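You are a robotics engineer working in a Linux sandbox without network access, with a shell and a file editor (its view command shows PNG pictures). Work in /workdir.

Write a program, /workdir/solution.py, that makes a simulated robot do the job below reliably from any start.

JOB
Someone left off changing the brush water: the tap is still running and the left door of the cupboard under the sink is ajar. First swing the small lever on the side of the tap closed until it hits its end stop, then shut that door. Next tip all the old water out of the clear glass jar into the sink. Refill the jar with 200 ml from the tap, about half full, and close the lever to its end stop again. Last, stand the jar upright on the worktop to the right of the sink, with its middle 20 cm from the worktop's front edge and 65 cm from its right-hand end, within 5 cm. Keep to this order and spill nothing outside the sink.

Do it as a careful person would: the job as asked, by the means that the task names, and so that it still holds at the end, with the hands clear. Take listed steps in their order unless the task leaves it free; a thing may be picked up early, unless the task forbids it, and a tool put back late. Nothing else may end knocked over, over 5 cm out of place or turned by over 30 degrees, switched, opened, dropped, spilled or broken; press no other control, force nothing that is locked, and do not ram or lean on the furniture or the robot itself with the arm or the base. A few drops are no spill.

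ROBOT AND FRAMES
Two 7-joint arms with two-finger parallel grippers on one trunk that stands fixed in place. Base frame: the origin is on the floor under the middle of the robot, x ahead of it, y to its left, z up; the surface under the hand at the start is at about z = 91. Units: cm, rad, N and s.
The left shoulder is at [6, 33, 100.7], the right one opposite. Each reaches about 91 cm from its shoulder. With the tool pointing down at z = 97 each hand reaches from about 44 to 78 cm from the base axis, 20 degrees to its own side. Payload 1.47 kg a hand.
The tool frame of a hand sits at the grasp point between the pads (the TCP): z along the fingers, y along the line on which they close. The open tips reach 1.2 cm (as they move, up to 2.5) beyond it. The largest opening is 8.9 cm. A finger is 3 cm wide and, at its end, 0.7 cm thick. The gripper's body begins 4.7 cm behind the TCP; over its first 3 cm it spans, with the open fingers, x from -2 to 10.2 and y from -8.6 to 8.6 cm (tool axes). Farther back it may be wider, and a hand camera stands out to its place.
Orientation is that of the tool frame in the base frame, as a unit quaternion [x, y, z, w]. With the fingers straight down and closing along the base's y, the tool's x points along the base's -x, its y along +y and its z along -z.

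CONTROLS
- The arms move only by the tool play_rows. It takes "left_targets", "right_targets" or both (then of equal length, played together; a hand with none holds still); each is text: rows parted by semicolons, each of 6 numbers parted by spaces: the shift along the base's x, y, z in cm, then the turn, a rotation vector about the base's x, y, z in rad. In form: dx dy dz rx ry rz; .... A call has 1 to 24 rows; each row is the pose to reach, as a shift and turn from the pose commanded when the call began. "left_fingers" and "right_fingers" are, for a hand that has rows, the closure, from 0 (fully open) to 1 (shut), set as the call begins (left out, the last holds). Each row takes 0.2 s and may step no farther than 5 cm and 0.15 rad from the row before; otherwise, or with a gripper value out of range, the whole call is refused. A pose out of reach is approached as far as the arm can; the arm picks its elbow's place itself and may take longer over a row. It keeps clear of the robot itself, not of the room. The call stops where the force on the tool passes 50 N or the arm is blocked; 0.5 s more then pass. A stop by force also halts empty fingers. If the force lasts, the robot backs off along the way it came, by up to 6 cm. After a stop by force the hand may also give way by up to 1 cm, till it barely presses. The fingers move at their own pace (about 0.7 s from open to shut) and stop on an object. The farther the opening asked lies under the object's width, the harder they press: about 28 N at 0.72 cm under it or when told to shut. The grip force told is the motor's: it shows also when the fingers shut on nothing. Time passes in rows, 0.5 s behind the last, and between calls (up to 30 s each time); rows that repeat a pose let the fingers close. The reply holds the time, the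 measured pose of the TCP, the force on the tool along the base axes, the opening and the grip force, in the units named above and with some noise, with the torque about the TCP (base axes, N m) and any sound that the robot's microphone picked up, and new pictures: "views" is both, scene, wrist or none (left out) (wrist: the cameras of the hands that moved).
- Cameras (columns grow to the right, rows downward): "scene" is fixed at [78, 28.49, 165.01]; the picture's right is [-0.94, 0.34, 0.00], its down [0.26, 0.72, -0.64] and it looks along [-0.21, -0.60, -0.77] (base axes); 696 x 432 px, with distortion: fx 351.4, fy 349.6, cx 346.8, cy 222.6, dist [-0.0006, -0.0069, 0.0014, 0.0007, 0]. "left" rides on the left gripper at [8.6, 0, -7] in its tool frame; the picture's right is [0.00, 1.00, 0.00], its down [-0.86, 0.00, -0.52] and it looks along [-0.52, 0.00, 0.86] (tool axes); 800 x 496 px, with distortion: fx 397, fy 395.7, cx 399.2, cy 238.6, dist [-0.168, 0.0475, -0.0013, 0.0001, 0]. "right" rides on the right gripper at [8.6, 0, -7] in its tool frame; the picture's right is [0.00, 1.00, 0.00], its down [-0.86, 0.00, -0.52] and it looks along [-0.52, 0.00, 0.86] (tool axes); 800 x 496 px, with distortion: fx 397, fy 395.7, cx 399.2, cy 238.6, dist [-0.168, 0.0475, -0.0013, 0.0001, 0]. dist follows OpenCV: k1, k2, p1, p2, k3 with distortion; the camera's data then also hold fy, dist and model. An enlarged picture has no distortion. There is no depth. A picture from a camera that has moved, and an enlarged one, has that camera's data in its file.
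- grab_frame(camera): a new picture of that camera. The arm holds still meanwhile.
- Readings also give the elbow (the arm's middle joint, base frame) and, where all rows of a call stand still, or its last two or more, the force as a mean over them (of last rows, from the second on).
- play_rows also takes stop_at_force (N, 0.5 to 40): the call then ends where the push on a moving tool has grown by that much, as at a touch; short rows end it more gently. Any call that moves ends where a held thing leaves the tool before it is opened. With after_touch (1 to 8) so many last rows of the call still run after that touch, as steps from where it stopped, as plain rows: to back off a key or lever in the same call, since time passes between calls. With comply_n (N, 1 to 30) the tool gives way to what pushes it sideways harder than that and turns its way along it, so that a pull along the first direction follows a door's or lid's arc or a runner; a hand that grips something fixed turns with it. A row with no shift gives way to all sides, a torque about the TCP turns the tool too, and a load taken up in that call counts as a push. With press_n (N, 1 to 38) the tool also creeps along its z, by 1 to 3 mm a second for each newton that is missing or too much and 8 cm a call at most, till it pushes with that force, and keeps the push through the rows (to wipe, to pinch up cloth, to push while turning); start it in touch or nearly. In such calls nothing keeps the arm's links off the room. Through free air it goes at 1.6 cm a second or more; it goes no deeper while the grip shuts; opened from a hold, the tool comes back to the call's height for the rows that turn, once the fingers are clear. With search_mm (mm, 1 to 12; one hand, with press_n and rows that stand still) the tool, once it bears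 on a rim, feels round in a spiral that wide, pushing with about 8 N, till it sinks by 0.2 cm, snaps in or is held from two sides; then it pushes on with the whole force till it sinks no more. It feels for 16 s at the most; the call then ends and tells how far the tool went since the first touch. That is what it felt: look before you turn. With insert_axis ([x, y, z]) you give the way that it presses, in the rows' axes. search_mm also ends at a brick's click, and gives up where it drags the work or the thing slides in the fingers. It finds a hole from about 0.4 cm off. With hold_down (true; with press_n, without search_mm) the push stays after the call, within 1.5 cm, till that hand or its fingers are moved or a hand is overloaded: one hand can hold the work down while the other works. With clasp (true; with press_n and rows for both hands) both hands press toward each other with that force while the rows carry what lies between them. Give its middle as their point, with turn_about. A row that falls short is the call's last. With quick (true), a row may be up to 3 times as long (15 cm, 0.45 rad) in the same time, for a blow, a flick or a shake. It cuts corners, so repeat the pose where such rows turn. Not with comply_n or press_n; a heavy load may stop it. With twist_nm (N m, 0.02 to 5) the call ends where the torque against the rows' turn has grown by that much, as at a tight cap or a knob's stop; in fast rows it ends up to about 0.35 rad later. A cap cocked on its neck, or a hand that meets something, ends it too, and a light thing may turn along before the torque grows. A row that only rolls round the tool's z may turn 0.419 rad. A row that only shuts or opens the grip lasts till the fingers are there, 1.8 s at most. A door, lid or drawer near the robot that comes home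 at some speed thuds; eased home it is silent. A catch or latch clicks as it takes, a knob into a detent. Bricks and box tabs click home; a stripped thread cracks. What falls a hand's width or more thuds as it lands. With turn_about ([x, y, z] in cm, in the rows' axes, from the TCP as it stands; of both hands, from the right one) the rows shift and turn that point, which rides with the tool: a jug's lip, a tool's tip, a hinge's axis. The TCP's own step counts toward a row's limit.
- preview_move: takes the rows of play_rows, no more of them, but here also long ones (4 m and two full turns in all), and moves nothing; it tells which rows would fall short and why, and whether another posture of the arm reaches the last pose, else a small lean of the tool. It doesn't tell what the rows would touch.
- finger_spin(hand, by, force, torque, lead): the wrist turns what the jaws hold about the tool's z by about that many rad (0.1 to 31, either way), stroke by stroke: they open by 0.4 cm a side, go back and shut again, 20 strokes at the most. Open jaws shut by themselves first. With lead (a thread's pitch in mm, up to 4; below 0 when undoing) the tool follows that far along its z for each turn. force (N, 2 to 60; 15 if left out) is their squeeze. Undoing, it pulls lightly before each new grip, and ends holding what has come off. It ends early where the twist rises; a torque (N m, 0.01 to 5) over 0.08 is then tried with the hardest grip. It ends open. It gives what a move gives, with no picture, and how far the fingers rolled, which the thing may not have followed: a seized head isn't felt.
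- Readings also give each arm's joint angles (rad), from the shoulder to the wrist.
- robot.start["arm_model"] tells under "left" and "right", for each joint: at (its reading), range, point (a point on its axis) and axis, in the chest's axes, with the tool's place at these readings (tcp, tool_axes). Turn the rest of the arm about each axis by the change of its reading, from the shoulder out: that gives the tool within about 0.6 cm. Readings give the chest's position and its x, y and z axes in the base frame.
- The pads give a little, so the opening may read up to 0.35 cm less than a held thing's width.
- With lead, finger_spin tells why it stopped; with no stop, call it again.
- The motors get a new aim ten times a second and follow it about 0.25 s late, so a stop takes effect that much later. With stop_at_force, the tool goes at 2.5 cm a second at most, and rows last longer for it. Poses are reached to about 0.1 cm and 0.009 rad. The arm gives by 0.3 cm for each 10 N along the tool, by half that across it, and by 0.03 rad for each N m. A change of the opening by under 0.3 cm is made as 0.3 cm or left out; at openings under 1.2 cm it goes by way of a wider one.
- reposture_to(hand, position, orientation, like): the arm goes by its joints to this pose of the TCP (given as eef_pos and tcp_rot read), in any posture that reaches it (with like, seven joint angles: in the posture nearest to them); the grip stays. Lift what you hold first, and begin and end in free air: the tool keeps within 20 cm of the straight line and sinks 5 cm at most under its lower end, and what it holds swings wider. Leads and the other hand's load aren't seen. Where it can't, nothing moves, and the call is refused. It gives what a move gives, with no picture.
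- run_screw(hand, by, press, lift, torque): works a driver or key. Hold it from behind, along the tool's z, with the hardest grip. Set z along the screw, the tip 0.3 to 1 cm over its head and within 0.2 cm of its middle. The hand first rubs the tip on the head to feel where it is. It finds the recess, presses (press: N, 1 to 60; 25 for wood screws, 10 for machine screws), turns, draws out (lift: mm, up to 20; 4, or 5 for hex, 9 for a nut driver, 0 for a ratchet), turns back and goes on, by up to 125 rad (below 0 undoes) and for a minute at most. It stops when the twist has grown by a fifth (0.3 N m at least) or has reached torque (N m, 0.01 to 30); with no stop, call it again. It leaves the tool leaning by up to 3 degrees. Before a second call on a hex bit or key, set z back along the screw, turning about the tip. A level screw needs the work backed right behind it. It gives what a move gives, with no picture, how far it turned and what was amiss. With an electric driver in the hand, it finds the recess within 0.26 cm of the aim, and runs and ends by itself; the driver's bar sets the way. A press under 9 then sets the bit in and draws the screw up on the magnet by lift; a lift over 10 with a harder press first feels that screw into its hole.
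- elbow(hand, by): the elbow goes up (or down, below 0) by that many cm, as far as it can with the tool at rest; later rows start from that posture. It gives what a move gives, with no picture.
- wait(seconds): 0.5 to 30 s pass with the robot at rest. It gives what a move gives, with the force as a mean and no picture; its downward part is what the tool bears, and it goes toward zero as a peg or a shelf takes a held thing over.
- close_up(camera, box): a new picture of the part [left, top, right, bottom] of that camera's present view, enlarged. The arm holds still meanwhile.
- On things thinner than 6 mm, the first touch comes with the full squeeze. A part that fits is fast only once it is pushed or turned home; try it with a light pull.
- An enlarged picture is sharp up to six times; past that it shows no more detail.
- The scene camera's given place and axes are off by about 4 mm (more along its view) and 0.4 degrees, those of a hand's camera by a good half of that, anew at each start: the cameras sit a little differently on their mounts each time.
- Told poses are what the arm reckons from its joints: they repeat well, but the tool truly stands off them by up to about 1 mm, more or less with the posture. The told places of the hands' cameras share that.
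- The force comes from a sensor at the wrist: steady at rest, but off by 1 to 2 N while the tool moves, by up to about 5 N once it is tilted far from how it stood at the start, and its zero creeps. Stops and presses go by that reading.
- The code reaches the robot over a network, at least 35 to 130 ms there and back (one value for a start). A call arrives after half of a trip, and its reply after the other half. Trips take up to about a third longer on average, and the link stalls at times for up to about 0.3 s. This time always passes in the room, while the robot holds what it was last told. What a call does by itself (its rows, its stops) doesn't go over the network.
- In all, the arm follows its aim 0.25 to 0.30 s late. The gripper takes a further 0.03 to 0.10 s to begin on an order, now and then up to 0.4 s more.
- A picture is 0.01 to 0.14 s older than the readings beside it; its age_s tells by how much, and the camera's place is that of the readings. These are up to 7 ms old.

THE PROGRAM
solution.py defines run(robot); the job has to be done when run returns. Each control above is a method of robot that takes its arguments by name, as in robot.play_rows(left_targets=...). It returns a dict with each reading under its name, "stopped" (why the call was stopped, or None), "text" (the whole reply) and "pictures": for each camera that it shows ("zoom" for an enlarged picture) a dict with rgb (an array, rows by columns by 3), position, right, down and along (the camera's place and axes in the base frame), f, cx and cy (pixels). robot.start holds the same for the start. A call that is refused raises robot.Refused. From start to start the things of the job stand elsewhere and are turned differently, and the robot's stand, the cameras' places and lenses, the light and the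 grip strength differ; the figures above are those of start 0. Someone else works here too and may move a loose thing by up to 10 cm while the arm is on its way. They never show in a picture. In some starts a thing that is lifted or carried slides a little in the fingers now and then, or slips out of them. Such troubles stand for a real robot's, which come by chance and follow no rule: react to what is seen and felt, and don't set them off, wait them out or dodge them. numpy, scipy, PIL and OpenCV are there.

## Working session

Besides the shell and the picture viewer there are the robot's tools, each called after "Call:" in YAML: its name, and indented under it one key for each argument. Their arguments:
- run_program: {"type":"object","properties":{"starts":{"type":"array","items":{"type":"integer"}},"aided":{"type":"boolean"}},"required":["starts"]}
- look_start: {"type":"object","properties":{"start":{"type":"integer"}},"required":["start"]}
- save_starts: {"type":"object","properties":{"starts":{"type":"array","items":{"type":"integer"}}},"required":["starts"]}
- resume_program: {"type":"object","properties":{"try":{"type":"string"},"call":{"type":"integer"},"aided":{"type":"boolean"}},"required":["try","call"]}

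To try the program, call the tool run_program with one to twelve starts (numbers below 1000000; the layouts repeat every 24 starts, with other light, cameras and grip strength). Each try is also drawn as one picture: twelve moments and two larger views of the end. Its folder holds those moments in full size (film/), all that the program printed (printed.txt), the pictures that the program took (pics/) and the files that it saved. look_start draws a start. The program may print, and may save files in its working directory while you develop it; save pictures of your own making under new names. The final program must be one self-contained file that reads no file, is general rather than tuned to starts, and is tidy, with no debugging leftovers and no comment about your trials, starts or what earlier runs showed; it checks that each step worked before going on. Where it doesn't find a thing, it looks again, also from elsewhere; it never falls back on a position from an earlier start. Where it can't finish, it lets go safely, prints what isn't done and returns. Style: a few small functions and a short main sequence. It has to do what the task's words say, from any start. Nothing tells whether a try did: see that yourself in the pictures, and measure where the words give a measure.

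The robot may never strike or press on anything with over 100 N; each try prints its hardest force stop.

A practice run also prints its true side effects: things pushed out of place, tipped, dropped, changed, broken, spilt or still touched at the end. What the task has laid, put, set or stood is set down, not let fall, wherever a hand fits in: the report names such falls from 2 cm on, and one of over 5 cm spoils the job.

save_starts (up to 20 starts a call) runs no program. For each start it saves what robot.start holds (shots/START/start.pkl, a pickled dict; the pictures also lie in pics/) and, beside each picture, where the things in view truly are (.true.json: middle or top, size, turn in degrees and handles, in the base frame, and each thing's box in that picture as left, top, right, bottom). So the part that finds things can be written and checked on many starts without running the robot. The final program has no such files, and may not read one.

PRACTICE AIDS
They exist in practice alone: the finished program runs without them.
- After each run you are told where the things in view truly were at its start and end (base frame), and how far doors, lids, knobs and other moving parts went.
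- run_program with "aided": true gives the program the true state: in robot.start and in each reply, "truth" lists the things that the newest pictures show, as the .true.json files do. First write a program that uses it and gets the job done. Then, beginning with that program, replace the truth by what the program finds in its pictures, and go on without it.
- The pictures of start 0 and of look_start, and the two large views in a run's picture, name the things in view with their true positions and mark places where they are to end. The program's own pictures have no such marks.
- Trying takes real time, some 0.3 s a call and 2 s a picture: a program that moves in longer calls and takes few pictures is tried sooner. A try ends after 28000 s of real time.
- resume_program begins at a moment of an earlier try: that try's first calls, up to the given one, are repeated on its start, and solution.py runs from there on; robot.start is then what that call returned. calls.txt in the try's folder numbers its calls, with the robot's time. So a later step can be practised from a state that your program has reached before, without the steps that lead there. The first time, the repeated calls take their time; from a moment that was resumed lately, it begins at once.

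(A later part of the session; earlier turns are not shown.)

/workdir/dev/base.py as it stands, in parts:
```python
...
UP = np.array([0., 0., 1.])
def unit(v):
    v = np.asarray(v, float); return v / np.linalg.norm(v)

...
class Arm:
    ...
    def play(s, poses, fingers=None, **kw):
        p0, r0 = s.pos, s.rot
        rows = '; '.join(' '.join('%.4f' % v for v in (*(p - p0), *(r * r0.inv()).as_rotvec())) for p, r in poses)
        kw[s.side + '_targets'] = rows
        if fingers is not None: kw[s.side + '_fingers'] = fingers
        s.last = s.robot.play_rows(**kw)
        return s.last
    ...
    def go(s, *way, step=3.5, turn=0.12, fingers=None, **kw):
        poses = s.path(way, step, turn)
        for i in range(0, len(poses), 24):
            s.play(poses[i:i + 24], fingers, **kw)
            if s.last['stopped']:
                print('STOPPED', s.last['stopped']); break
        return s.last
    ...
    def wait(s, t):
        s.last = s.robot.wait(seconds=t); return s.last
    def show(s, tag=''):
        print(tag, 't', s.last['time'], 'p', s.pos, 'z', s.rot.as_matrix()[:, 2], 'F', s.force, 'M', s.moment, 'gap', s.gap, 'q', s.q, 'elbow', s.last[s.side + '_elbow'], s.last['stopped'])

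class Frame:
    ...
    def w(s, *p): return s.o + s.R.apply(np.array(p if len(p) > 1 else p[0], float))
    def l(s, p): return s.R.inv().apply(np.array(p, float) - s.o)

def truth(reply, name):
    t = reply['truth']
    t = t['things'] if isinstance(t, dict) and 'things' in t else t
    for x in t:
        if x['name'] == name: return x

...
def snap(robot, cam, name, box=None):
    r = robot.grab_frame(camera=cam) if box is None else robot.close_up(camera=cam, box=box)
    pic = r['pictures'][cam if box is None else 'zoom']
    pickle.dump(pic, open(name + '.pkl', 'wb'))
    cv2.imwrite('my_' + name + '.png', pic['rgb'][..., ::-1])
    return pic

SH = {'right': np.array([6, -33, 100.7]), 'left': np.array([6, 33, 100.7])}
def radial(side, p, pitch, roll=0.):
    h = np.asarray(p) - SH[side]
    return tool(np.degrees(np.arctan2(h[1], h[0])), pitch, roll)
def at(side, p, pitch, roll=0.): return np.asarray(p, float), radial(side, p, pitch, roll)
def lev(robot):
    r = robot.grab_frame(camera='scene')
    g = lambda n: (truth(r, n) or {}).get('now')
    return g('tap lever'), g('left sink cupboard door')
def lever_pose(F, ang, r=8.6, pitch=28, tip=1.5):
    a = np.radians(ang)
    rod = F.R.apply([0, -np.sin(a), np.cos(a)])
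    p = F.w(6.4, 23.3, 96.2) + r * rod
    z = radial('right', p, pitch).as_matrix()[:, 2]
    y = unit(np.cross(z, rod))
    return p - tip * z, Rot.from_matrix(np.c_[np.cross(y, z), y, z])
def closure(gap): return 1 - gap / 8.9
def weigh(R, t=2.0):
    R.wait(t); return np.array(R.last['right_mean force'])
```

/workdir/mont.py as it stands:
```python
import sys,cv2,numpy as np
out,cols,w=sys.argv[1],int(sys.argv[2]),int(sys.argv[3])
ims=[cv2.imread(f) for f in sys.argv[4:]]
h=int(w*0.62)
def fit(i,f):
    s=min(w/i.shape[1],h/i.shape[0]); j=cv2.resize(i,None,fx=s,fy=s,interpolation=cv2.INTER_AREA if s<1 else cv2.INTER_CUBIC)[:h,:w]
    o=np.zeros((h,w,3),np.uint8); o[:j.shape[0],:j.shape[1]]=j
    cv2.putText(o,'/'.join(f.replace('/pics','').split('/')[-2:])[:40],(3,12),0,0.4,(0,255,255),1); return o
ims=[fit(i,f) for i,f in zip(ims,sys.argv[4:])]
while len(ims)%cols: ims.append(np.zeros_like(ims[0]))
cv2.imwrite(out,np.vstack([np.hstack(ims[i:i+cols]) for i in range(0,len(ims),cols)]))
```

Call:
run_program:
  starts: [1]
  aided: true

```text
start 1: the program ran to its end; ended at 55 s after 65 calls; force stops 0; side effects: none; picture: runs/005_start1/film.png
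truly, at the start (base frame, cm): tap lever middle [92.2, -51.1, 97.7], turned to 40.0 degrees (shut 0.0, open 40.0); left sink cupboard door middle [72.4, 8.5, 44.3], turned to 20.0 degrees (shut 0.0, open 94.0); rinse jar middle [34.6, -54.0, 96.2], turned -53.0 degrees; sink bowl middle [80.8, -31.3, 75.2], turned -135.0 degrees; right worktop top [32.8, -78.4, 91.0], turned -135.0 degrees; mug middle [22.6, -65.1, 95.7], turned -135.0 degrees; kitchen roll middle [64.4, -74.3, 102.5], turned 135.0 degrees
truly, at the end (base frame, cm): tap lever middle [93.1, -52.0, 98.2], turned to -0.0 degrees (shut 0.0, open 40.0); left sink cupboard door middle [76.9, 2.7, 44.3], turned to -0.0 degrees (shut 0.0, open 94.0); rinse jar middle [34.6, -54.0, 96.2], turned -53.0 degrees; sink bowl middle [80.8, -31.3, 75.2], turned -135.0 degrees; tap spout middle [91.8, -42.3, 118.2], turned to 0.0 degrees (shut 0.0, open 60.0); kitchen roll middle [64.4, -74.3, 102.5], turned 135.0 degrees
truly, parts that move: tap lever turns from 0 (shut) to 40 (open) degrees: 40 at the start, -0 to 40 on the way, -0 at the end; left sink cupboard door turns from 0 (shut) to 94 (open) degrees: 20 at the start, 0 to 20 on the way, -0 at the end; tap spout turns from 0 (shut) to 60 (open) degrees: 0 at the start, 0 to 0 on the way, 0 at the end; right sink cupboard door turns from 0 (shut) to 94 (open) degrees: 0 at the start, 0 to 0 on the way, 0 at the end
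23  0.06  1.78 -0.   -1.   -0.06] elbow [32.8, 21.0, 105.49] None
[-14.22 -34.67  69.11] (-0.0, 0.0) None
4 t 45.3 p [67.6   1.76 69.1 ] z [ 0.81 -0.42 -0.42] F [ 1.   0.1 -0.8] M [-0.05 -0.04 -0.07] gap 0.0 q [ 0.42  1.25  0.06  1.7  -0.01 -0.95 -0.06] elbow [32.81, 20.69, 104.79] None
[-14.04 -32.71  69.1 ] (-0.0, 0.0) None
2 t 46.3 p [68.13  0.89 69.01] z [ 0.8  -0.42 -0.42] F [ 0.9  0.6 -0.6] M [-0.06 -0.02 -0.13] gap 0.0 q [ 0.43  1.27  0.07  1.66  0.   -0.92 -0.07] elbow [32.69, 20.42, 104.4] None
[-13.8  -31.72  69.01] (-0.0, 0.0) None
1 t 47.2 p [68.53  0.54 69.16] z [ 0.81 -0.42 -0.42] F [ 1.3  0.6 -0.6] M [-0.07  0.   -0.17] gap 0.0 q [ 0.43  1.27  0.07  1.64  0.01 -0.9  -0.07] elbow [32.7, 20.29, 104.31] None
[-13.84 -31.19  69.16] (-0.0, 0.0) None
0 t 48.0 p [68.78  0.27 68.97] z [ 0.8  -0.42 -0.42] F [ 1.3  0.5 -1.1] M [-0.09 -0.05 -0.14] gap 0.0 q [ 0.44  1.28  0.07  1.62  0.01 -0.9  -0.07] elbow [32.7, 20.21, 103.99] None
[-13.82 -30.82  68.97] (-0.0, 0.0) None
-1 t 49.0 p [68.97 -0.04 69.01] z [ 0.8  -0.42 -0.42] F [-3.6  2.6 -0.2] M [-0.08 -0.07 -0.11] gap 0.0 q [ 0.44  1.29  0.07  1.61 -0.   -0.88 -0.07] elbow [32.71, 20.21, 103.88] None
[-13.74 -30.47  69.01] (-0.0, -0.0) None
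STOPPED stopped in row 2 (left hand): the force on the tool changed by as much as was asked; the commanded pose now lies on the row's line, as far along as the tool got
-2 t 50.2 p [68.97 -0.03 69.04] z [ 0.8  -0.42 -0.42] F [-0.1  1.4  0. ] M [-0.09 -0.06 -0.11] gap 0.0 q [ 0.43  1.29  0.07  1.61 -0.   -0.89 -0.07] elbow [32.72, 20.2, 103.78] stopped in row 2 (left hand): the force on the tool changed by as much as was asked; the commanded pose now lies on the row's line, as far along as the tool got
[-13.75 -30.48  69.04] (-0.0, -0.0) None
49, 2.3, -0.059, 0.614, 0.042]
right_elbow: [-4.99, -32.71, 128.29]
left joints allow a turn about the tool's z of: [4.887, -4.887]
chest position: [-0.01, 0.01, 100.7]
chest axes: [[1.0, 0.0, 0.0001], [0.0, 1.0, 0.0], [-0.0001, 0.0, 1.0]]
stopped in row 2 (left hand): the force on the tool changed by as much as was asked; the commanded pose now lies on the row's line, as far along as the tool got
25 50 every row is in reach
25 55 every row is in reach
25 60 every row is in reach
25 70 every row is in reach
28 50 every row is in reach
28 55 every row is in reach
28 60 every row is in reach
28 70 every row is in reach
31 50 every row is in reach
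31 55 every row is in reach
31 60 every row is in reach
31 70 every row is in reach
```

```bash
cd /workdir/runs/005_start1; head -36 printed.txt | cut -c1-190 | sed 's/ z \[[^]]*\]//'
```

```text
look t 3.6 p [ 52.5  -38.41 117.97] F [-0.5 -0.8  0.8] M [0.1  0.02 0.09] gap 8.89 q [-0.02 -0.56 -0.08  2.31 -0.09  0.61  0.07] elbow [-5.21, -33.2, 128.3] None
pre t 7.2 p [ 81.42 -46.9  106.85] F [-0.7 -0.5  0.9] M [0.07 0.06 0.09] gap 3.6 q [-0.13  0.49 -0.03  1.65  0.21 -0.08 -0.18] elbow [24.3, -35.51, 124.0] None
rolled t 9.7 p [ 81.54 -47.02 106.72] F [-0.4 -0.9  1.2] M [0.1  0.1  0.12] gap 3.6 q [-0.21  0.5   0.02  1.65 -0.14 -0.09 -0.59] elbow [24.19, -36.9, 123.91] None
at t 13.8 p [ 87.54 -48.21 103.54] F [-0.4 -0.5  1.2] M [0.07 0.11 0.08] gap 3.6 q [-0.22  0.76  0.03  1.32 -0.13 -0.02 -0.6 ] elbow [29.4, -38.09, 118.39] None
grip t 15.2 p [ 87.55 -48.21 103.53] F [ 0.1 -1.1  3.2] M [0.14 0.09 0.12] gap 1.19 q [-0.22  0.76  0.04  1.32 -0.13 -0.02 -0.6 ] elbow [29.4, -38.09, 118.39] None
2.4 (40.0, 20.0)
35 t 16.3 p [ 87.87 -48.4  103.68] F [-1.1  0.2 -0.7] M [0.11 0.12 0.11] gap 1.15 q [-0.19  0.77  0.    1.3  -0.07 -0.01 -0.5 ] elbow [29.69, -37.6, 118.09] None
[ 0.64 -0.92 -0.7 ] 1.3 (37.9, 20.0) None
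30 t 17.5 p [ 88.47 -49.   104.36] F [-1.6  2.4  1. ] M [0.18 0.12 0.2 ] gap 1.19 q [-0.2   0.79  0.01  1.24 -0.02  0.03 -0.45] elbow [29.99, -37.8, 117.6] None
[-0.57 -2.83  1.  ] 2.4 (30.8, 20.0) None
20 t 18.8 p [ 89.37 -49.87 105.11] F [-0.6  2.5 -1.3] M [0.19 0.11 0.18] gap 1.19 q [-0.19  0.83 -0.01  1.15  0.07  0.07 -0.32] elbow [30.8, -37.72, 116.5] None
[-1.34 -2.19 -1.3 ] 3.1 (21.5, 20.0) None
10 t 20.2 p [ 90.4  -50.89 105.57] F [-0.6  4.2 -0.3] M [0.24 0.1  0.21] gap 1.23 q [-0.17  0.89 -0.05  1.03  0.12  0.14 -0.21] elbow [31.7, -37.8, 114.99] None
[-2.55 -3.39 -0.3 ] 3.5 (11.7, 20.0) None
5 t 21.2 p [ 90.91 -51.44 105.65] F [-1.4  4.2  1.9] M [0.29 0.09 0.24] gap 1.23 q [-0.18  0.93 -0.06  0.97  0.15  0.15 -0.16] elbow [32.1, -38.0, 114.1] None
[-1.98 -3.96  1.9 ] 3.9 (6.6, 20.0) None
2 t 22.3 p [ 91.3  -51.82 105.67] F [2.3 3.5 2.5] M [0.27 0.01 0.18] gap 1.29 q [-0.16  0.96 -0.09  0.92  0.16  0.19 -0.1 ] elbow [32.6, -37.81, 113.21] None
[-4.1  -0.85  2.5 ] 4.4 (3.2, 20.0) None
0 t 23.1 p [ 91.44 -51.97 105.64] F [0.  5.6 4.2] M [0.23 0.02 0.15] gap 1.23 q [-0.17  0.97 -0.08  0.89  0.17  0.2  -0.1 ] elbow [32.7, -38.11, 112.9] None
[-3.96 -3.96  4.2 ] 4.0 (1.9, 20.0) None
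-2 t 23.9 p [ 91.7  -52.18 105.53] F [-0.4  5.2  4.2] M [0.27 0.04 0.21] gap 1.23 q [-0.17  1.   -0.09  0.85  0.17  0.22 -0.08] elbow [33.0, -38.2, 112.2] None
[-3.39 -3.96  4.2 ] 3.3 (-0.0, 20.0) None
STOPPED stopped in row 1 (right hand): the held thing left the tool; the commanded pose is now the measured one
-4 t 25.2 p [ 91.94 -52.22 105.33] F [-1.1  2.1 -0.4] M [0.15 0.02 0.13] gap 1.15 q [-0.17  1.01 -0.09  0.82  0.18  0.23 -0.06] elbow [33.23, -38.18, 111.71] stopped in
[-0.71 -2.26 -0.4 ] 2.0 (-0.0, 20.0) None
open t 26.9 p [ 91.91 -52.29 105.35] F [-0.8 -0.9  0.8] M [0.1  0.04 0.14] gap 3.57 q [-0.17  1.02 -0.09  0.82  0.18  0.23 -0.06] elbow [33.23, -38.18, 111.71] None
(-0.0, 20.0)
(-0.0, 20.0)
back t 31.2 p [ 52.52 -38.42 117.93] F [-0.6 -0.8  1.3] M [0.11 0.06 0.1 ] gap 3.57 q [-0.05 -0.56 -0.05  2.31 -0.06  0.6   0.04] elbow [-5.22, -32.72, 128.28] None
door look t 34.4 p [ 57.5   23.18 100.02] F [ 1.   0.6 -0.9] M [-0.06  0.03 -0.07] gap 8.89 q [-0.11 -0.2   0.33  2.46  0.22  0.17 -0.17] elbow [5.41, 31.2, 130.38] Non
door low t 37.3 p [61.67 13.65 69.03] F [ 0.8  0.7 -0.8] M [-0.07 -0.06 -0.13] gap 0.0 q [ 0.32  1.16  0.02  2.08 -0.   -1.23 -0.02] elbow [33.5, 23.8, 107.49] None
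22 t 39.8 p [63.03  9.09 69.06] F [ 0.9  0.8 -1.1] M [-0.09 -0.07 -0.14] gap 0.0 q [ 0.36  1.18  0.04  1.98  0.01 -1.15 -0.04] elbow [33.11, 22.41, 106.99] None
[-15.99 -41.13  69.06] (-0.0, 20.0) None
15 t 41.9 p [64.51  6.04 69.01] F [ 0.6  0.5 -0.7] M [-0.08 -0.05 -0.1 ] gap 0.0 q [ 0.39  1.2   0.05  1.89 -0.   -1.08 -0.05] elbow [32.91, 21.69, 106.32] None
[-14.88 -37.92  69.01] (-0.0, 15.2) None
8 t 43.9 p [66.34  3.27 69.11] F [ 0.8  0.7 -1.1] M [-0.09 -0.08 -0.11] gap 0.0 q [ 0.41  1.23  0.06  1.78 -0.   -1.   -0.06] elbow [32.8, 21.0, 105.49] None
```

```bash
cd /workdir; tail -16 runs/005_start1/calls.txt | head -6; cat >> dev/base.py <<'E'

def pour_pose(lip, gamma, h, alpha, beta):
    """jar tilted by alpha toward beta (0: away from the hand, >0: tool +y side), its lowest rim point at lip"""
    g_, a, b = np.radians([gamma, alpha, beta])
    j, e1, e2 = np.array([np.cos(g_), 0, -np.sin(g_)]), np.array([np.sin(g_), 0, np.cos(g_)]), np.array([0, 1., 0])
    out = e1 * np.cos(b) + e2 * np.sin(b)
    g = -j * np.cos(a) + out * np.sin(a)
    pitch, roll = np.degrees(np.arcsin(g[2])), np.degrees(np.arctan2(g[1], -g[0]))
    p = np.array(lip, float)
    for _ in range(3):
        r = radial('right', p, pitch, roll)
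        p = lip - r.apply(h * j + 3.85 * out)
    return p, r
E
cat > dev/e4.py <<'E'
def run(robot):
    r0 = robot.grab_frame(camera='scene')
    t = truth(r0, 'sink bowl'); F = Frame(*t['centre'][:2], t['yaw'])
    R, L = Arm(robot, 'right'), Arm(robot, 'left')
    G, H = 55, 2.3
    J = np.array(truth(r0, 'rinse jar')['centre']); J[2] = 101.5 - H
    R.go(at('right', J + 10 * UP, G), fingers=0); R.show('above')
    snap(robot, 'right', 'a')
    R.go(at('right', J + 5.5 * UP, G)); snap(robot, 'right', 'a2')
    R.go(at('right', J, G), step=1, stop_at_force=5); R.show('at'); w0 = weigh(R)
    snap(robot, 'right', 'b')
    R.play([at('right', J, G)] * 4, fingers=1); R.show('grip'); print(R.last['right_grasp_force'])
    R.go(at('right', J + 3 * UP, G), step=1); print('full', weigh(R) - w0, R.gap); snap(robot, 'right', 'c')
    R.go(at('right', J + 5 * UP, G), at('right', F.w(10, -7, 104), G), step=2); R.show('over sink')
    lip = F.w(6, -4, 101)
    for a in (0, 20, 35, 45, 55, 65, 75, 85, 95, 105, 112):
        R.go(pour_pose(lip + UP * max(0, 5 - a / 15), G, H, a, -35), step=2, turn=0.1); R.show(a)
        if a in (55, 75, 95, 112): snap(robot, 'right', 'p%d' % a); snap(robot, 'scene', 'p%d_s' % a)
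    R.wait(2)
    R.go(*[pour_pose(lip + UP * max(0, 5 - a / 15), G, H, a, -35) for a in (100, 85, 70, 55, 45, 35, 25, 10, 0)]); R.show('back')
    snap(robot, 'right', 'd')
    S = F.w(0, 4.3, 74.5 + 10.5 - H)
    back = unit((SH['right'] - S) * [1, 1, 0])
    R.go(at('right', S + 11 * back + 20 * UP, G), at('right', S + 8 * back + 4 * UP, G), at('right', S + 2.5 * UP, G), step=2.5); R.show('in sink')
    w1 = weigh(R); snap(robot, 'right', 'e'); snap(robot, 'scene', 'e_s')
    R.go(at('right', S - 2 * UP, G), step=0.4, stop_at_force=4); R.show('down'); print(F.l(R.pos))
    R.play([(R.pos, R.rot)] * 4, fingers=0); print('empty', w1 - weigh(R))
    R.go(at('right', R.pos + 7 * UP, G)); snap(robot, 'right', 'f')
    print(truth(robot.grab_frame(camera='right'), 'rinse jar'))
    R.go(at('right', S + 12 * back + 12 * UP, G)); snap(robot, 'right', 'g')
E
cat dev/base.py dev/e4.py > solution.py
```

```text
50 50.3 s grab_frame
51 50.4 s grab_frame
52 54.6 s play_rows
53 54.6 s grab_frame
54 54.7 s preview_move
55 54.7 s preview_move
```

Call:
resume_program:
  try: "runs/005_start1"
  call: 53
  aided: true

```text
start 1: the program ran to its end; ended at 114 s after 48 calls; force stops 0; side effects: none; picture: runs/006_start1/film.png
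truly, at the start (base frame, cm): tap lever middle [92.2, -51.1, 97.7], turned to 40.0 degrees (shut 0.0, open 40.0); left sink cupboard door middle [72.4, 8.5, 44.3], turned to 20.0 degrees (shut 0.0, open 94.0); rinse jar middle [34.6, -54.0, 96.2], turned -53.0 degrees; sink bowl middle [80.8, -31.3, 75.2], turned -135.0 degrees; right worktop top [32.8, -78.4, 91.0], turned -135.0 degrees; mug middle [22.6, -65.1, 95.7], turned -135.0 degrees; kitchen roll middle [64.4, -74.3, 102.5], turned 135.0 degrees
truly, at the end (base frame, cm): tap lever middle [93.1, -52.0, 98.2], turned to -0.0 degrees (shut 0.0, open 40.0); left sink cupboard door middle [76.9, 2.7, 44.3], turned to -0.0 degrees (shut 0.0, open 94.0); rinse jar middle [86.4, -34.3, 79.2], turned -9.0 degrees; sink bowl middle [80.8, -31.3, 75.2], turned -135.0 degrees; tap spout middle [91.8, -42.3, 118.2], turned to 0.0 degrees (shut 0.0, open 60.0); plug middle [110.3, -33.9, 92.6], turned -135.0 degrees; kitchen roll middle [64.4, -74.3, 102.5], turned 135.0 degrees
truly, parts that move: tap lever turns from 0 (shut) to 40 (open) degrees: 40 at the start, -0 to 40 on the way, -0 at the end; left sink cupboard door turns from 0 (shut) to 94 (open) degrees: 20 at the start, 0 to 20 on the way, -0 at the end; tap spout turns from 0 (shut) to 60 (open) degrees: 0 at the start, 0 to 0 on the way, 0 at the end; right sink cupboard door turns from 0 (shut) to 94 (open) degrees: 0 at the start, 0 to 0 on the way, 0 at the end; kettle lid turns from 0 (shut) to 82 (open) degrees: -0 at the start, -0 to -0 on the way, -0 at the end; top drawer slides from 0 (shut) to 475 (open) mm: 0 at the start, 0 to 0 on the way, 0 at the end; second drawer slides from 0 (shut) to 475 (open) mm: 0 at the start, 0 to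 0 on the way, 0 at the end
.41 -0.02 -0.91] F [-0.4 -0.3 -3.3] M [0.14 0.06 0.02] gap 7.53 q [-0.23  0.48  0.25  1.35 -0.16  0.9  -1.65] elbow [23.91, -35.9, 124.3] None
55 t 81.3 p [ 76.81 -35.39 104.22] z [ 0.52 -0.01 -0.86] F [-0.1 -0.8 -2.8] M [0.18 0.16 0.07] gap 7.53 q [-0.28  0.43  0.3   1.48 -0.19  0.7  -1.9 ] elbow [22.59, -36.1, 125.19] None
65 t 82.6 p [ 76.86 -34.75 104.18] z [ 0.64 -0.01 -0.77] F [-0.5 -0.4 -3.5] M [0.13 0.11 0.04] gap 7.53 q [-0.31  0.37  0.33  1.67 -0.24  0.44 -2.04] elbow [21.0, -36.1, 126.21] None
75 t 83.6 p [ 76.53 -34.21 104.17] z [ 0.75 -0.01 -0.67] F [-0.6 -1.4 -2.4] M [0.18 0.22 0.13] gap 7.53 q [-0.31  0.33  0.3   1.82 -0.33  0.17 -2.06] elbow [20.09, -35.89, 126.81] None
85 t 84.7 p [ 76.16 -33.71 104.57] z [ 0.84 -0.01 -0.54] F [-0.7 -0.7 -2.1] M [0.12 0.25 0.12] gap 7.49 q [-0.12  0.31  0.04  1.91 -0.53 -0.09 -1.92] elbow [19.91, -34.49, 127.0] None
95 t 85.8 p [ 75.57 -33.44 105.07] z [ 0.92 -0.   -0.4 ] F [-0.5 -1.1 -1.5] M [0.1  0.33 0.17] gap 7.49 q [ 0.32  0.36 -0.47  2.   -0.46 -0.41 -1.94] elbow [20.69, -30.61, 126.49] None
105 t 86.9 p [ 74.83 -33.22 105.3 ] z [ 0.97 -0.01 -0.24] F [-0.5 -1.3 -1.4] M [0.09 0.29 0.22] gap 7.49 q [ 0.49  0.45 -0.64  2.08 -0.24 -0.69 -2.12] elbow [22.1, -27.89, 125.2] None
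112 t 87.9 p [ 74.42 -32.83 105.46] z [ 0.99  0.   -0.13] F [-0.6 -1.7 -0.8] M [0.05 0.29 0.26] gap 7.49 q [ 0.52  0.52 -0.66  2.09 -0.15 -0.85 -2.17] elbow [23.42, -26.8, 124.01] None
back t 98.0 p [ 70.44 -34.83 103.75] z [ 0.57 -0.02 -0.82] F [-0.5 -0.5 -1.4] M [0.07 0.03 0.05] gap 7.49 q [-0.18  0.17  0.16  1.89 -0.06  0.47  0.03] elbow [16.1, -33.98, 128.68] None
in sink t 101.4 p [ 83.9  -34.38  85.15] z [ 0.57 -0.01 -0.82] F [-0.5 -0.7 -1.3] M [0.09 0.05 0.07] gap 7.49 q [-0.08  0.87  0.08  1.36 -0.14  0.31  0.1 ] elbow [31.68, -34.71, 115.69] None
STOPPED stopped in row 8 (right hand): the force on the tool changed by as much as was asked; the commanded pose now lies on the row's line, as far along as the tool got
down t 106.3 p [ 83.87 -34.34  83.21] z [ 0.58 -0.01 -0.82] F [ 0.  -0.5  1.5] M [0.09 0.09 0.06] gap 7.49 q [-0.07  0.9   0.07  1.37 -0.15  0.27  0.1 ] elbow [32.1, -34.6, 114.89] stopped in row 8 (right hand): the force on the tool changed by as much as was asked; the commanded pose now lies on the row's line, as far along as the tool got
[-0.02  4.32 83.21]
empty [-0.23  0.13 -2.1 ]
{'name': 'rinse jar', 'centre': [86.4, -34.3, 79.2], 'size': [7.7, 7.7, 10.5], 'yaw': -9.0, 'tilt': 0, 'foot_top_z': [74.0, 84.5]}
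```

```bash
cd /workdir/runs/006_start1; head -10 printed.txt | cut -c1-190 | sed 's/ z \[[^]]*\]//'; python3 ../../mont.py ../../dbg/m.png 3 640 my_a.png my_b.png my_c.png my_p55.png my_p75.png my_p112.png my_p75_s.png my_p112_s.png my_e_s.png my_e.png my_f.png my_g.png
```

```text
above t 56.9 p [ 34.57 -54.01 109.17] F [-0.9  0.2  0.1] M [-0.01 -0.1   0.03] gap 8.89 q [-0.43 -0.93 -0.15  2.64 -0.23  0.81  0.17] elbow [-12.8, -25.29, 122.41] None
at t 60.7 p [ 34.59 -53.95  99.25] F [-1.1  0.   0.2] M [ 0.02 -0.13  0.07] gap 8.89 q [-0.48 -0.88 -0.17  2.9  -0.28  0.51  0.21] elbow [-11.38, -24.89, 123.41] None
grip t 64.7 p [ 34.62 -54.06  99.26] F [-0.6 -0.7  0.6] M [ 0.06 -0.09  0.06] gap 7.53 q [-0.48 -0.87 -0.18  2.9  -0.28  0.51  0.19] elbow [-11.5, -24.99, 123.38] None
23.4
full [-0.13 -0.04 -4.17] 7.53
over sink t 73.5 p [ 68.79 -33.44 104.01] F [-0.5 -0.9 -2.9] M [0.12 0.01 0.09] gap 7.53 q [-0.04  0.11  0.04  1.95  0.    0.47 -0.  ] elbow [14.51, -33.21, 129.2] None
0 t 74.4 p [ 70.55 -34.78 103.65] F [-0.5 -0.4 -3.1] M [0.07 0.   0.05] gap 7.53 q [-0.05  0.17  0.02  1.88 -0.02  0.47  0.01] elbow [16.3, -33.4, 128.61] None
20 t 76.2 p [ 71.55 -36.66 103.86] F [-0.4 -0.6 -3.5] M [ 0.14 -0.07  0.03] gap 7.53 q [-0.12  0.34  0.08  1.53 -0.03  0.9  -0.55] elbow [20.5, -34.42, 126.71] None
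35 t 78.4 p [ 74.6 -37.1 104. ] F [-0.5 -0.4 -3. ] M [0.13 0.   0.02] gap 7.53 q [-0.19  0.48  0.18  1.31 -0.1   1.01 -1.26] elbow [24.01, -35.5, 124.29] None
45 t 80.0 p [ 76.18 -36.23 104.  ] F [-0.4 -0.3 -3.3] M [0.14 0.06 0.02] gap 7.53 q [-0.23  0.48  0.25  1.35 -0.16  0.9  -1.65] elbow [23.91, -35.9, 124.3] None
```

View /workdir/dbg/m.png

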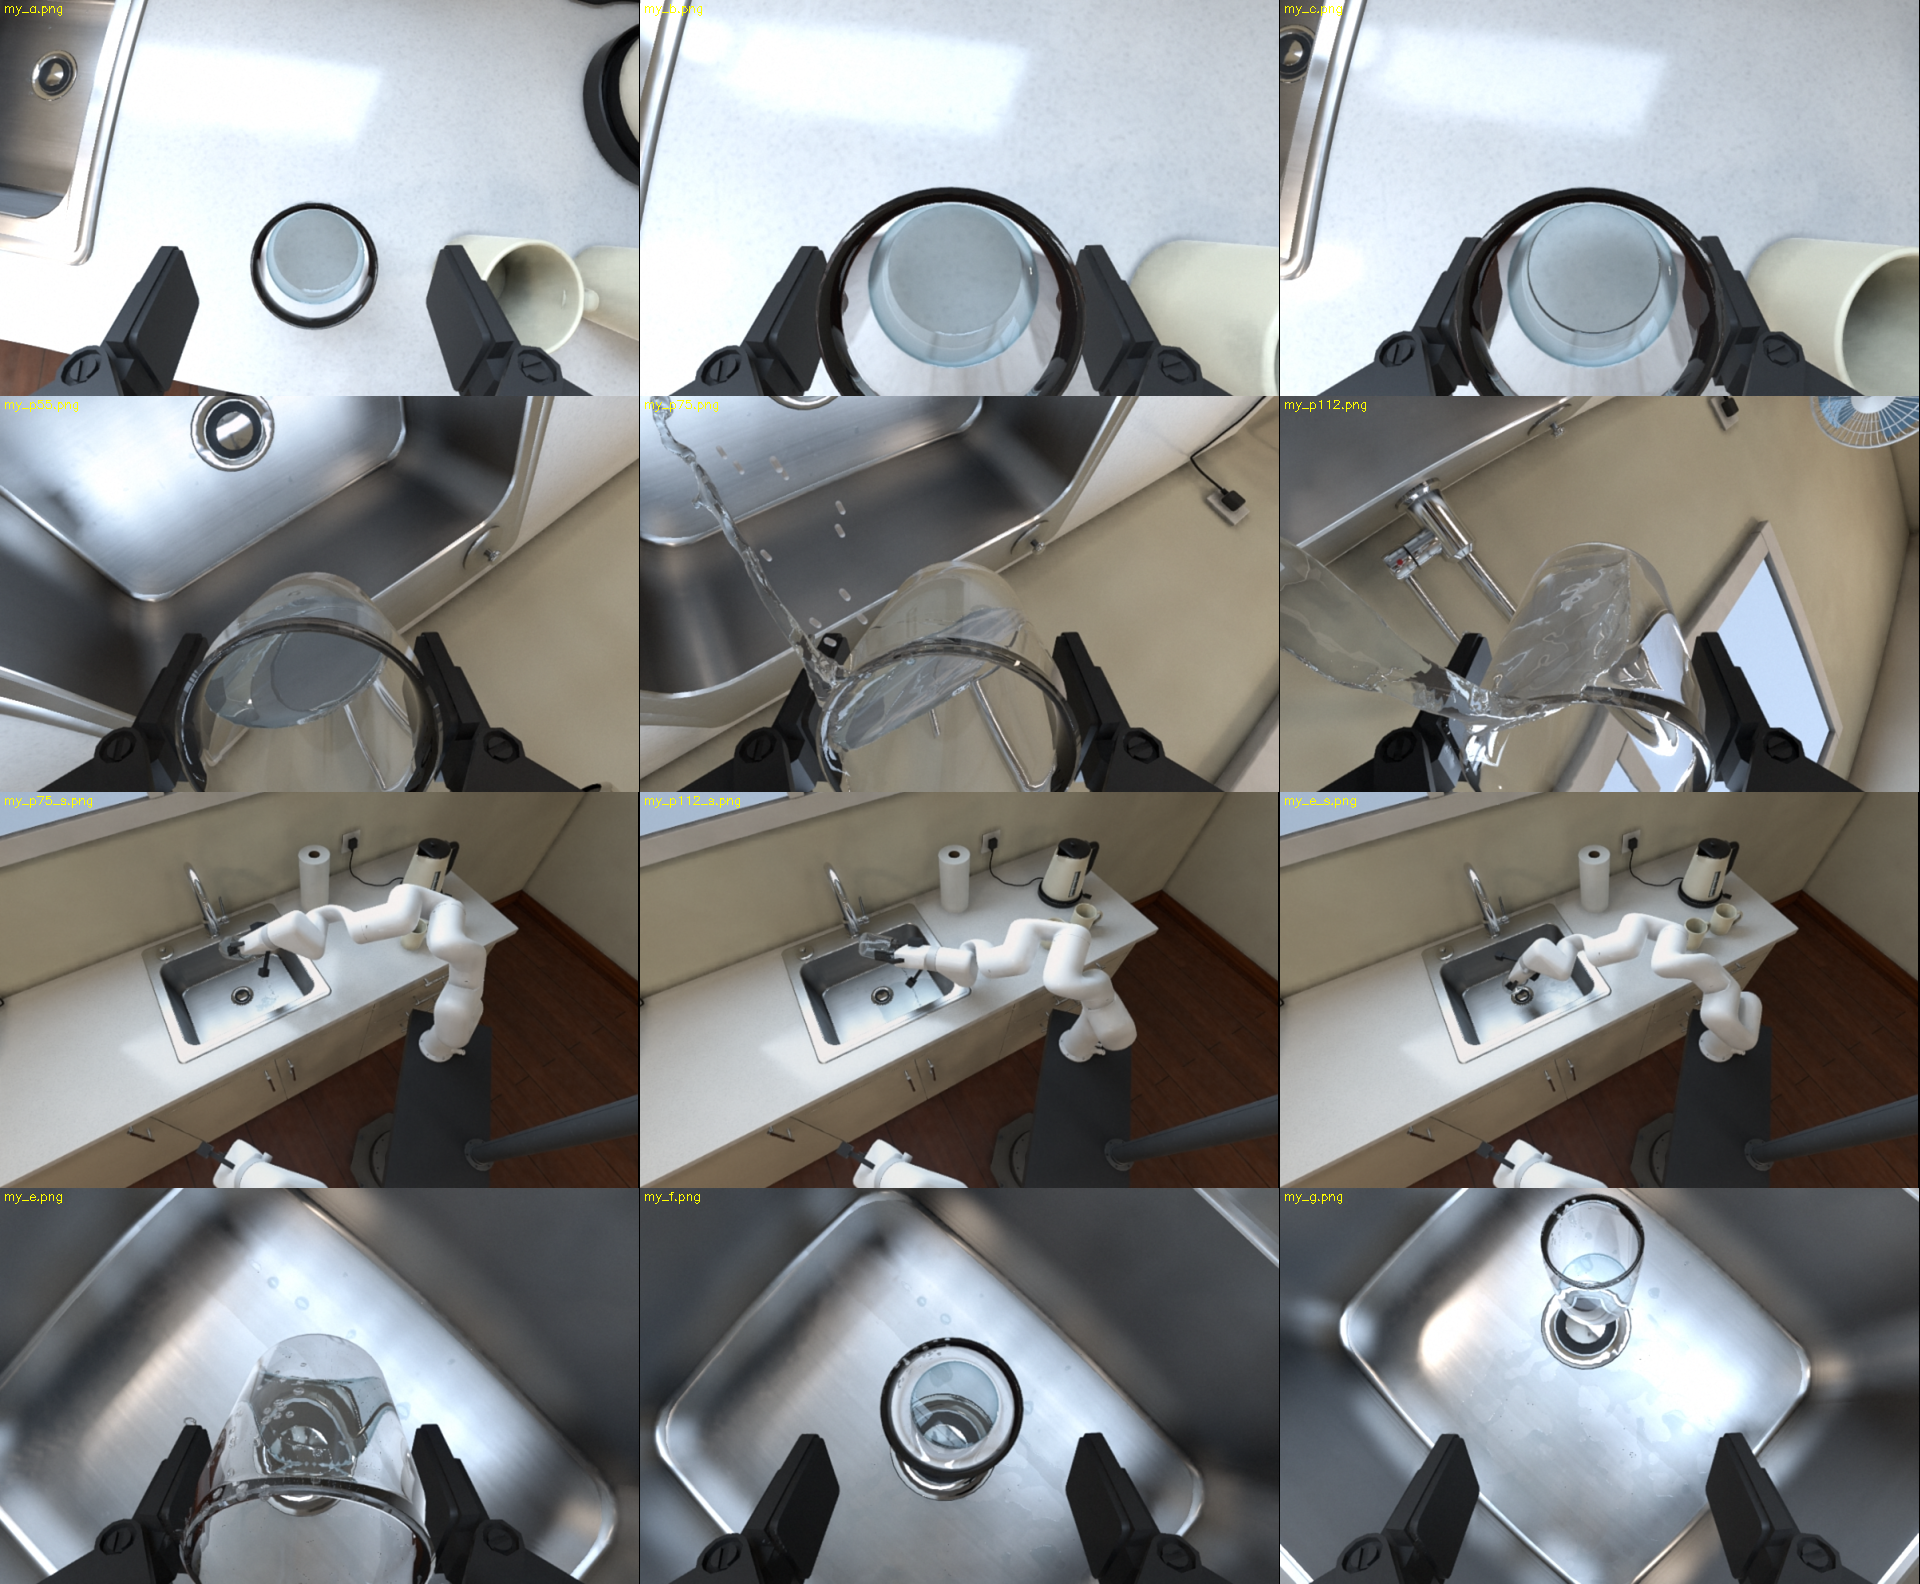

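```bash
cd /workdir; cat >> dev/base.py <<'E'

G, H = 55, 2.3
def do_pour(robot, R, F, pics=False):
    P = F.w(5, -5, 100)
    R.go(at('right', F.w(10, -9, 104), G), at('right', P, G), step=2)
    r0 = radial('right', P, G); ax = unit((P - SH['right']) * [1, 1, 0])
    pose = lambda a: (P + UP * np.interp(a, [70, 115], [0, 6]), Rot.from_rotvec(-ax * np.radians(a)) * r0)
    for a in (45, 65, 80, 95, 115):
        R.go(pose(a), turn=0.1 if a < 50 else 0.05); R.show(a)
        if pics and a > 50: snap(robot, 'right', 'p%d' % a); snap(robot, 'scene', 'p%d_s' % a)
    R.wait(2)
    if pics: snap(robot, 'right', 'pend')
    R.go(pose(70), pose(0))
def to_sink(robot, R, F):
    S = F.w(0, 4.3, 74 + 10.5 - H); back = unit((SH['right'] - S) * [1, 1, 0])
    R.go(at('right', S + 8 * back + 4 * UP, G), at('right', S + 1.5 * UP, G), step=2.5)
    w1 = weigh(R)
    R.go(at('right', S - 2 * UP, G), step=0.4, stop_at_force=4); print('down at', F.l(R.pos))
    R.play([(R.pos, R.rot)] * 4, fingers=0); w = w1 - weigh(R); print('put weight', w)
    R.go(at('right', R.pos + 7 * UP, G))
    t = truth(robot.grab_frame(camera='right'), 'rinse jar'); print(F.l(t['centre']), t['tilt'])
    return t
def from_sink(robot, R, F, t):
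    S = np.array(t['centre']); S[2] = t['foot_top_z'][1] - H
    R.go(at('right', S + 7 * UP, G), fingers=0)
    R.go(at('right', S, G), step=1.5); w0 = weigh(R)
    R.play([at('right', S, G)] * 4, fingers=1)
    R.go(at('right', S + 1.5 * UP, G)); print('lift weight', weigh(R) - w0)
def fill(robot, R, F, ang, hold, name):
    S = F.w(0, 4.3, 90); back = unit((SH['right'] - S) * [1, 1, 0])
    p, r = lever_pose(F, 0); z = r.as_matrix()[:, 2]
    R.go(at('right', S + 14 * back + 6 * UP, G), at('right', p - 18 * z, 28), (p - 7 * z, r), fingers=0.6)
    R.go((p, r), step=1.5)
    R.play([(p, r)] * 4, fingers=closure(0.9)); print('grip', R.gap, R.last['right_grasp_force'], lev(robot))
    t0 = robot.grab_frame(camera='left')['time']
    R.play([lever_pose(F, a) for a in np.linspace(0, ang, 5)[1:]]); t1 = R.last['time']; print(R.last['stopped'], F.R.inv().apply(R.force), R.moment, lev(robot))
    if hold: R.wait(hold)
    t2 = robot.grab_frame(camera='left')['time']
    R.play([lever_pose(F, a) for a in np.linspace(ang, -3, 5)[1:]]); print(R.last['stopped'], F.R.inv().apply(R.force), R.moment, lev(robot), 'open for', t2 - t0, t1 - t0)
    R.play([(R.pos, R.rot)] * 3, fingers=0.6)
    R.go((p - 7 * z, r), at('right', p - 18 * z, 28), at('right', S + 14 * back + 6 * UP, G)); print(lev(robot))
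    R.go(at('right', S + 12 * back, 45)); snap(robot, 'right', name)
E
cat > dev/e5.py <<'E'
def run(robot):
    r0 = robot.grab_frame(camera='scene')
    t = truth(r0, 'sink bowl'); F = Frame(*t['centre'][:2], t['yaw'])
    R, L = Arm(robot, 'right'), Arm(robot, 'left')
    J = np.array(truth(r0, 'rinse jar')['centre']); J[2] = 101.5 - H
    R.go(at('right', J + 10 * UP, G), fingers=0)
    R.go(at('right', J, G), step=1, stop_at_force=5); w0 = weigh(R)
    R.play([at('right', J, G)] * 4, fingers=1)
    R.go(at('right', J + 4 * UP, G), step=1); print('full', weigh(R) - w0, R.gap); snap(robot, 'right', 'c')
    do_pour(robot, R, F, True); snap(robot, 'right', 'd')
    t = to_sink(robot, R, F); snap(robot, 'right', 'e')
    fill(robot, R, F, 20, 2.0, 'f1')
    from_sink(robot, R, F, t); snap(robot, 'right', 'g')
E
cat dev/base.py dev/e5.py > solution.py
```

```text
(no output)
```

Call:
resume_program:
  try: "runs/005_start1"
  call: 53
  aided: true

```text
start 1: the program crashed; ended at 113 s after 39 calls; force stops 0; side effects: washup sink tap lever is still touched; picture: runs/007_start1/film.png
truly, at the start (base frame, cm): tap lever middle [92.2, -51.1, 97.7], turned to 40.0 degrees (shut 0.0, open 40.0); left sink cupboard door middle [72.4, 8.5, 44.3], turned to 20.0 degrees (shut 0.0, open 94.0); rinse jar middle [34.6, -54.0, 96.2], turned -53.0 degrees; sink bowl middle [80.8, -31.3, 75.2], turned -135.0 degrees; right worktop top [32.8, -78.4, 91.0], turned -135.0 degrees; mug middle [22.6, -65.1, 95.7], turned -135.0 degrees; kitchen roll middle [64.4, -74.3, 102.5], turned 135.0 degrees
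truly, at the end (base frame, cm): tap lever middle [93.1, -52.0, 98.2], turned to 0.2 degrees (shut 0.0, open 40.0); left sink cupboard door middle [76.9, 2.7, 44.3], turned to -0.0 degrees (shut 0.0, open 94.0); rinse jar middle [83.8, -34.4, 79.2], turned -17.0 degrees; sink bowl middle [80.8, -31.3, 75.2], turned -135.0 degrees; right worktop top [32.8, -78.4, 91.0], turned -135.0 degrees; tap spout middle [91.8, -42.3, 118.2], turned to 0.0 degrees (shut 0.0, open 60.0); plug middle [110.3, -33.9, 92.6], turned -135.0 degrees; kitchen roll middle [64.4, -74.3, 102.5], turned 135.0 degrees
truly, parts that move: tap lever turns from 0 (shut) to 40 (open) degrees: 40 at the start, -0 to 40 on the way, 0.2 at the end; left sink cupboard door turns from 0 (shut) to 94 (open) degrees: 20 at the start, -0 to 20 on the way, -0 at the end; tap spout turns from 0 (shut) to 60 (open) degrees: 0 at the start, 0 to 0 on the way, 0 at the end; kettle lid turns from 0 (shut) to 82 (open) degrees: -0 at the start, -0 to -0 on the way, -0 at the end; top drawer slides from 0 (shut) to 475 (open) mm: 0 at the start, 0 to 0 on the way, 0 at the end; second drawer slides from 0 (shut) to 475 (open) mm: 0 at the start, 0 to 0 on the way, 0 at the end
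full [ 0.09  0.22 -4.05] 7.53
45 t 78.5 p [ 73.74 -31.33  99.92] z [ 0.58 -0.57 -0.58] F [-1.4  0.  -3.3] M [ 0.17 -0.1   0.13] gap 7.53 q [ 0.49  0.41 -0.36  1.71 -1.04  0.72  0.63] elbow [21.2, -26.89, 125.47] None
65 t 80.5 p [ 73.74 -31.2  100.03] z [ 0.6  -0.72 -0.35] F [-1.9  0.3 -3.4] M [ 0.16 -0.09  0.18] gap 7.53 q [ 0.62  0.5  -0.43  1.7  -1.31  0.9   0.72] elbow [22.1, -24.09, 124.09] None
80 t 82.4 p [ 73.74 -31.29 101.44] z [ 0.59 -0.79 -0.14] F [-2.5 -0.2 -2. ] M [ 0.22 -0.01  0.32] gap 7.53 q [ 0.7   0.57 -0.47  1.68 -1.46  1.06  0.72] elbow [22.7, -22.01, 122.8] None
95 t 84.3 p [ 73.64 -31.38 103.28] z [ 0.59 -0.8   0.07] F [-2.3  0.  -1.4] M [0.18 0.06 0.29] gap 7.53 q [ 0.77  0.64 -0.53  1.69 -1.6   1.19  0.7 ] elbow [22.99, -20.32, 121.6] None
115 t 86.5 p [ 73.81 -31.3  105.99] z [ 0.59 -0.73  0.35] F [-2.4 -0.6 -0.8] M [0.17 0.19 0.33] gap 7.53 q [ 0.83  0.73 -0.61  1.7  -1.78  1.33  0.65] elbow [23.6, -18.39, 119.8] None
STOPPED stopped in row 7 (right hand): the force on the tool changed by as much as was asked; the commanded pose now lies on the row's line, as far along as the tool got
down at [ 0.01  4.39 82.13]
put weight [-0.16  0.1  -1.83]
[ 0.07  4.31 79.2 ] 0
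grip 1.29 8.6 (0.2, -0.0)
Traceback (most recent call last):
  File "solution.py", line 171, in run
    fill(robot, R, F, 20, 2.0, 'f1')
    ~~~~^^^^^^^^^^^^^^^^^^^^^^^^^^^^
  File "solution.py", line 152, in fill
    t0 = robot.grab_frame(camera='left')['time']
         ~~~~~~~~~~~~~~~~~~~~~~~~~~~~~~~^^^^^^^^
KeyError: 'time'
```

```bash
cd /workdir; tail -12 runs/007_start1/calls.txt; sed -i "s/    t0 = robot.grab_frame(camera='left')\['time'\]/    t0 = R.last['time']/; s/    t2 = robot.grab_frame(camera='left')\['time'\]/    t2 = R.last['time']/" dev/base.py; cd runs/007_start1;  python3 ../../mont.py ../../dbg/m.png 3 640 my_c.png my_p65.png my_p80.png my_p95.png my_pend.png my_d.png my_p80_s.png my_p115_s.png my_e.png
```

```text
81 98.8 s wait
82 100.7 s play_rows
83 102.3 s play_rows
84 104.8 s wait
85 106.0 s play_rows
86 106.0 s grab_frame
87 106.1 s grab_frame
88 110.0 s play_rows
89 111.7 s play_rows
90 113.0 s play_rows
91 113.1 s grab_frame
92 113.1 s grab_frame
```

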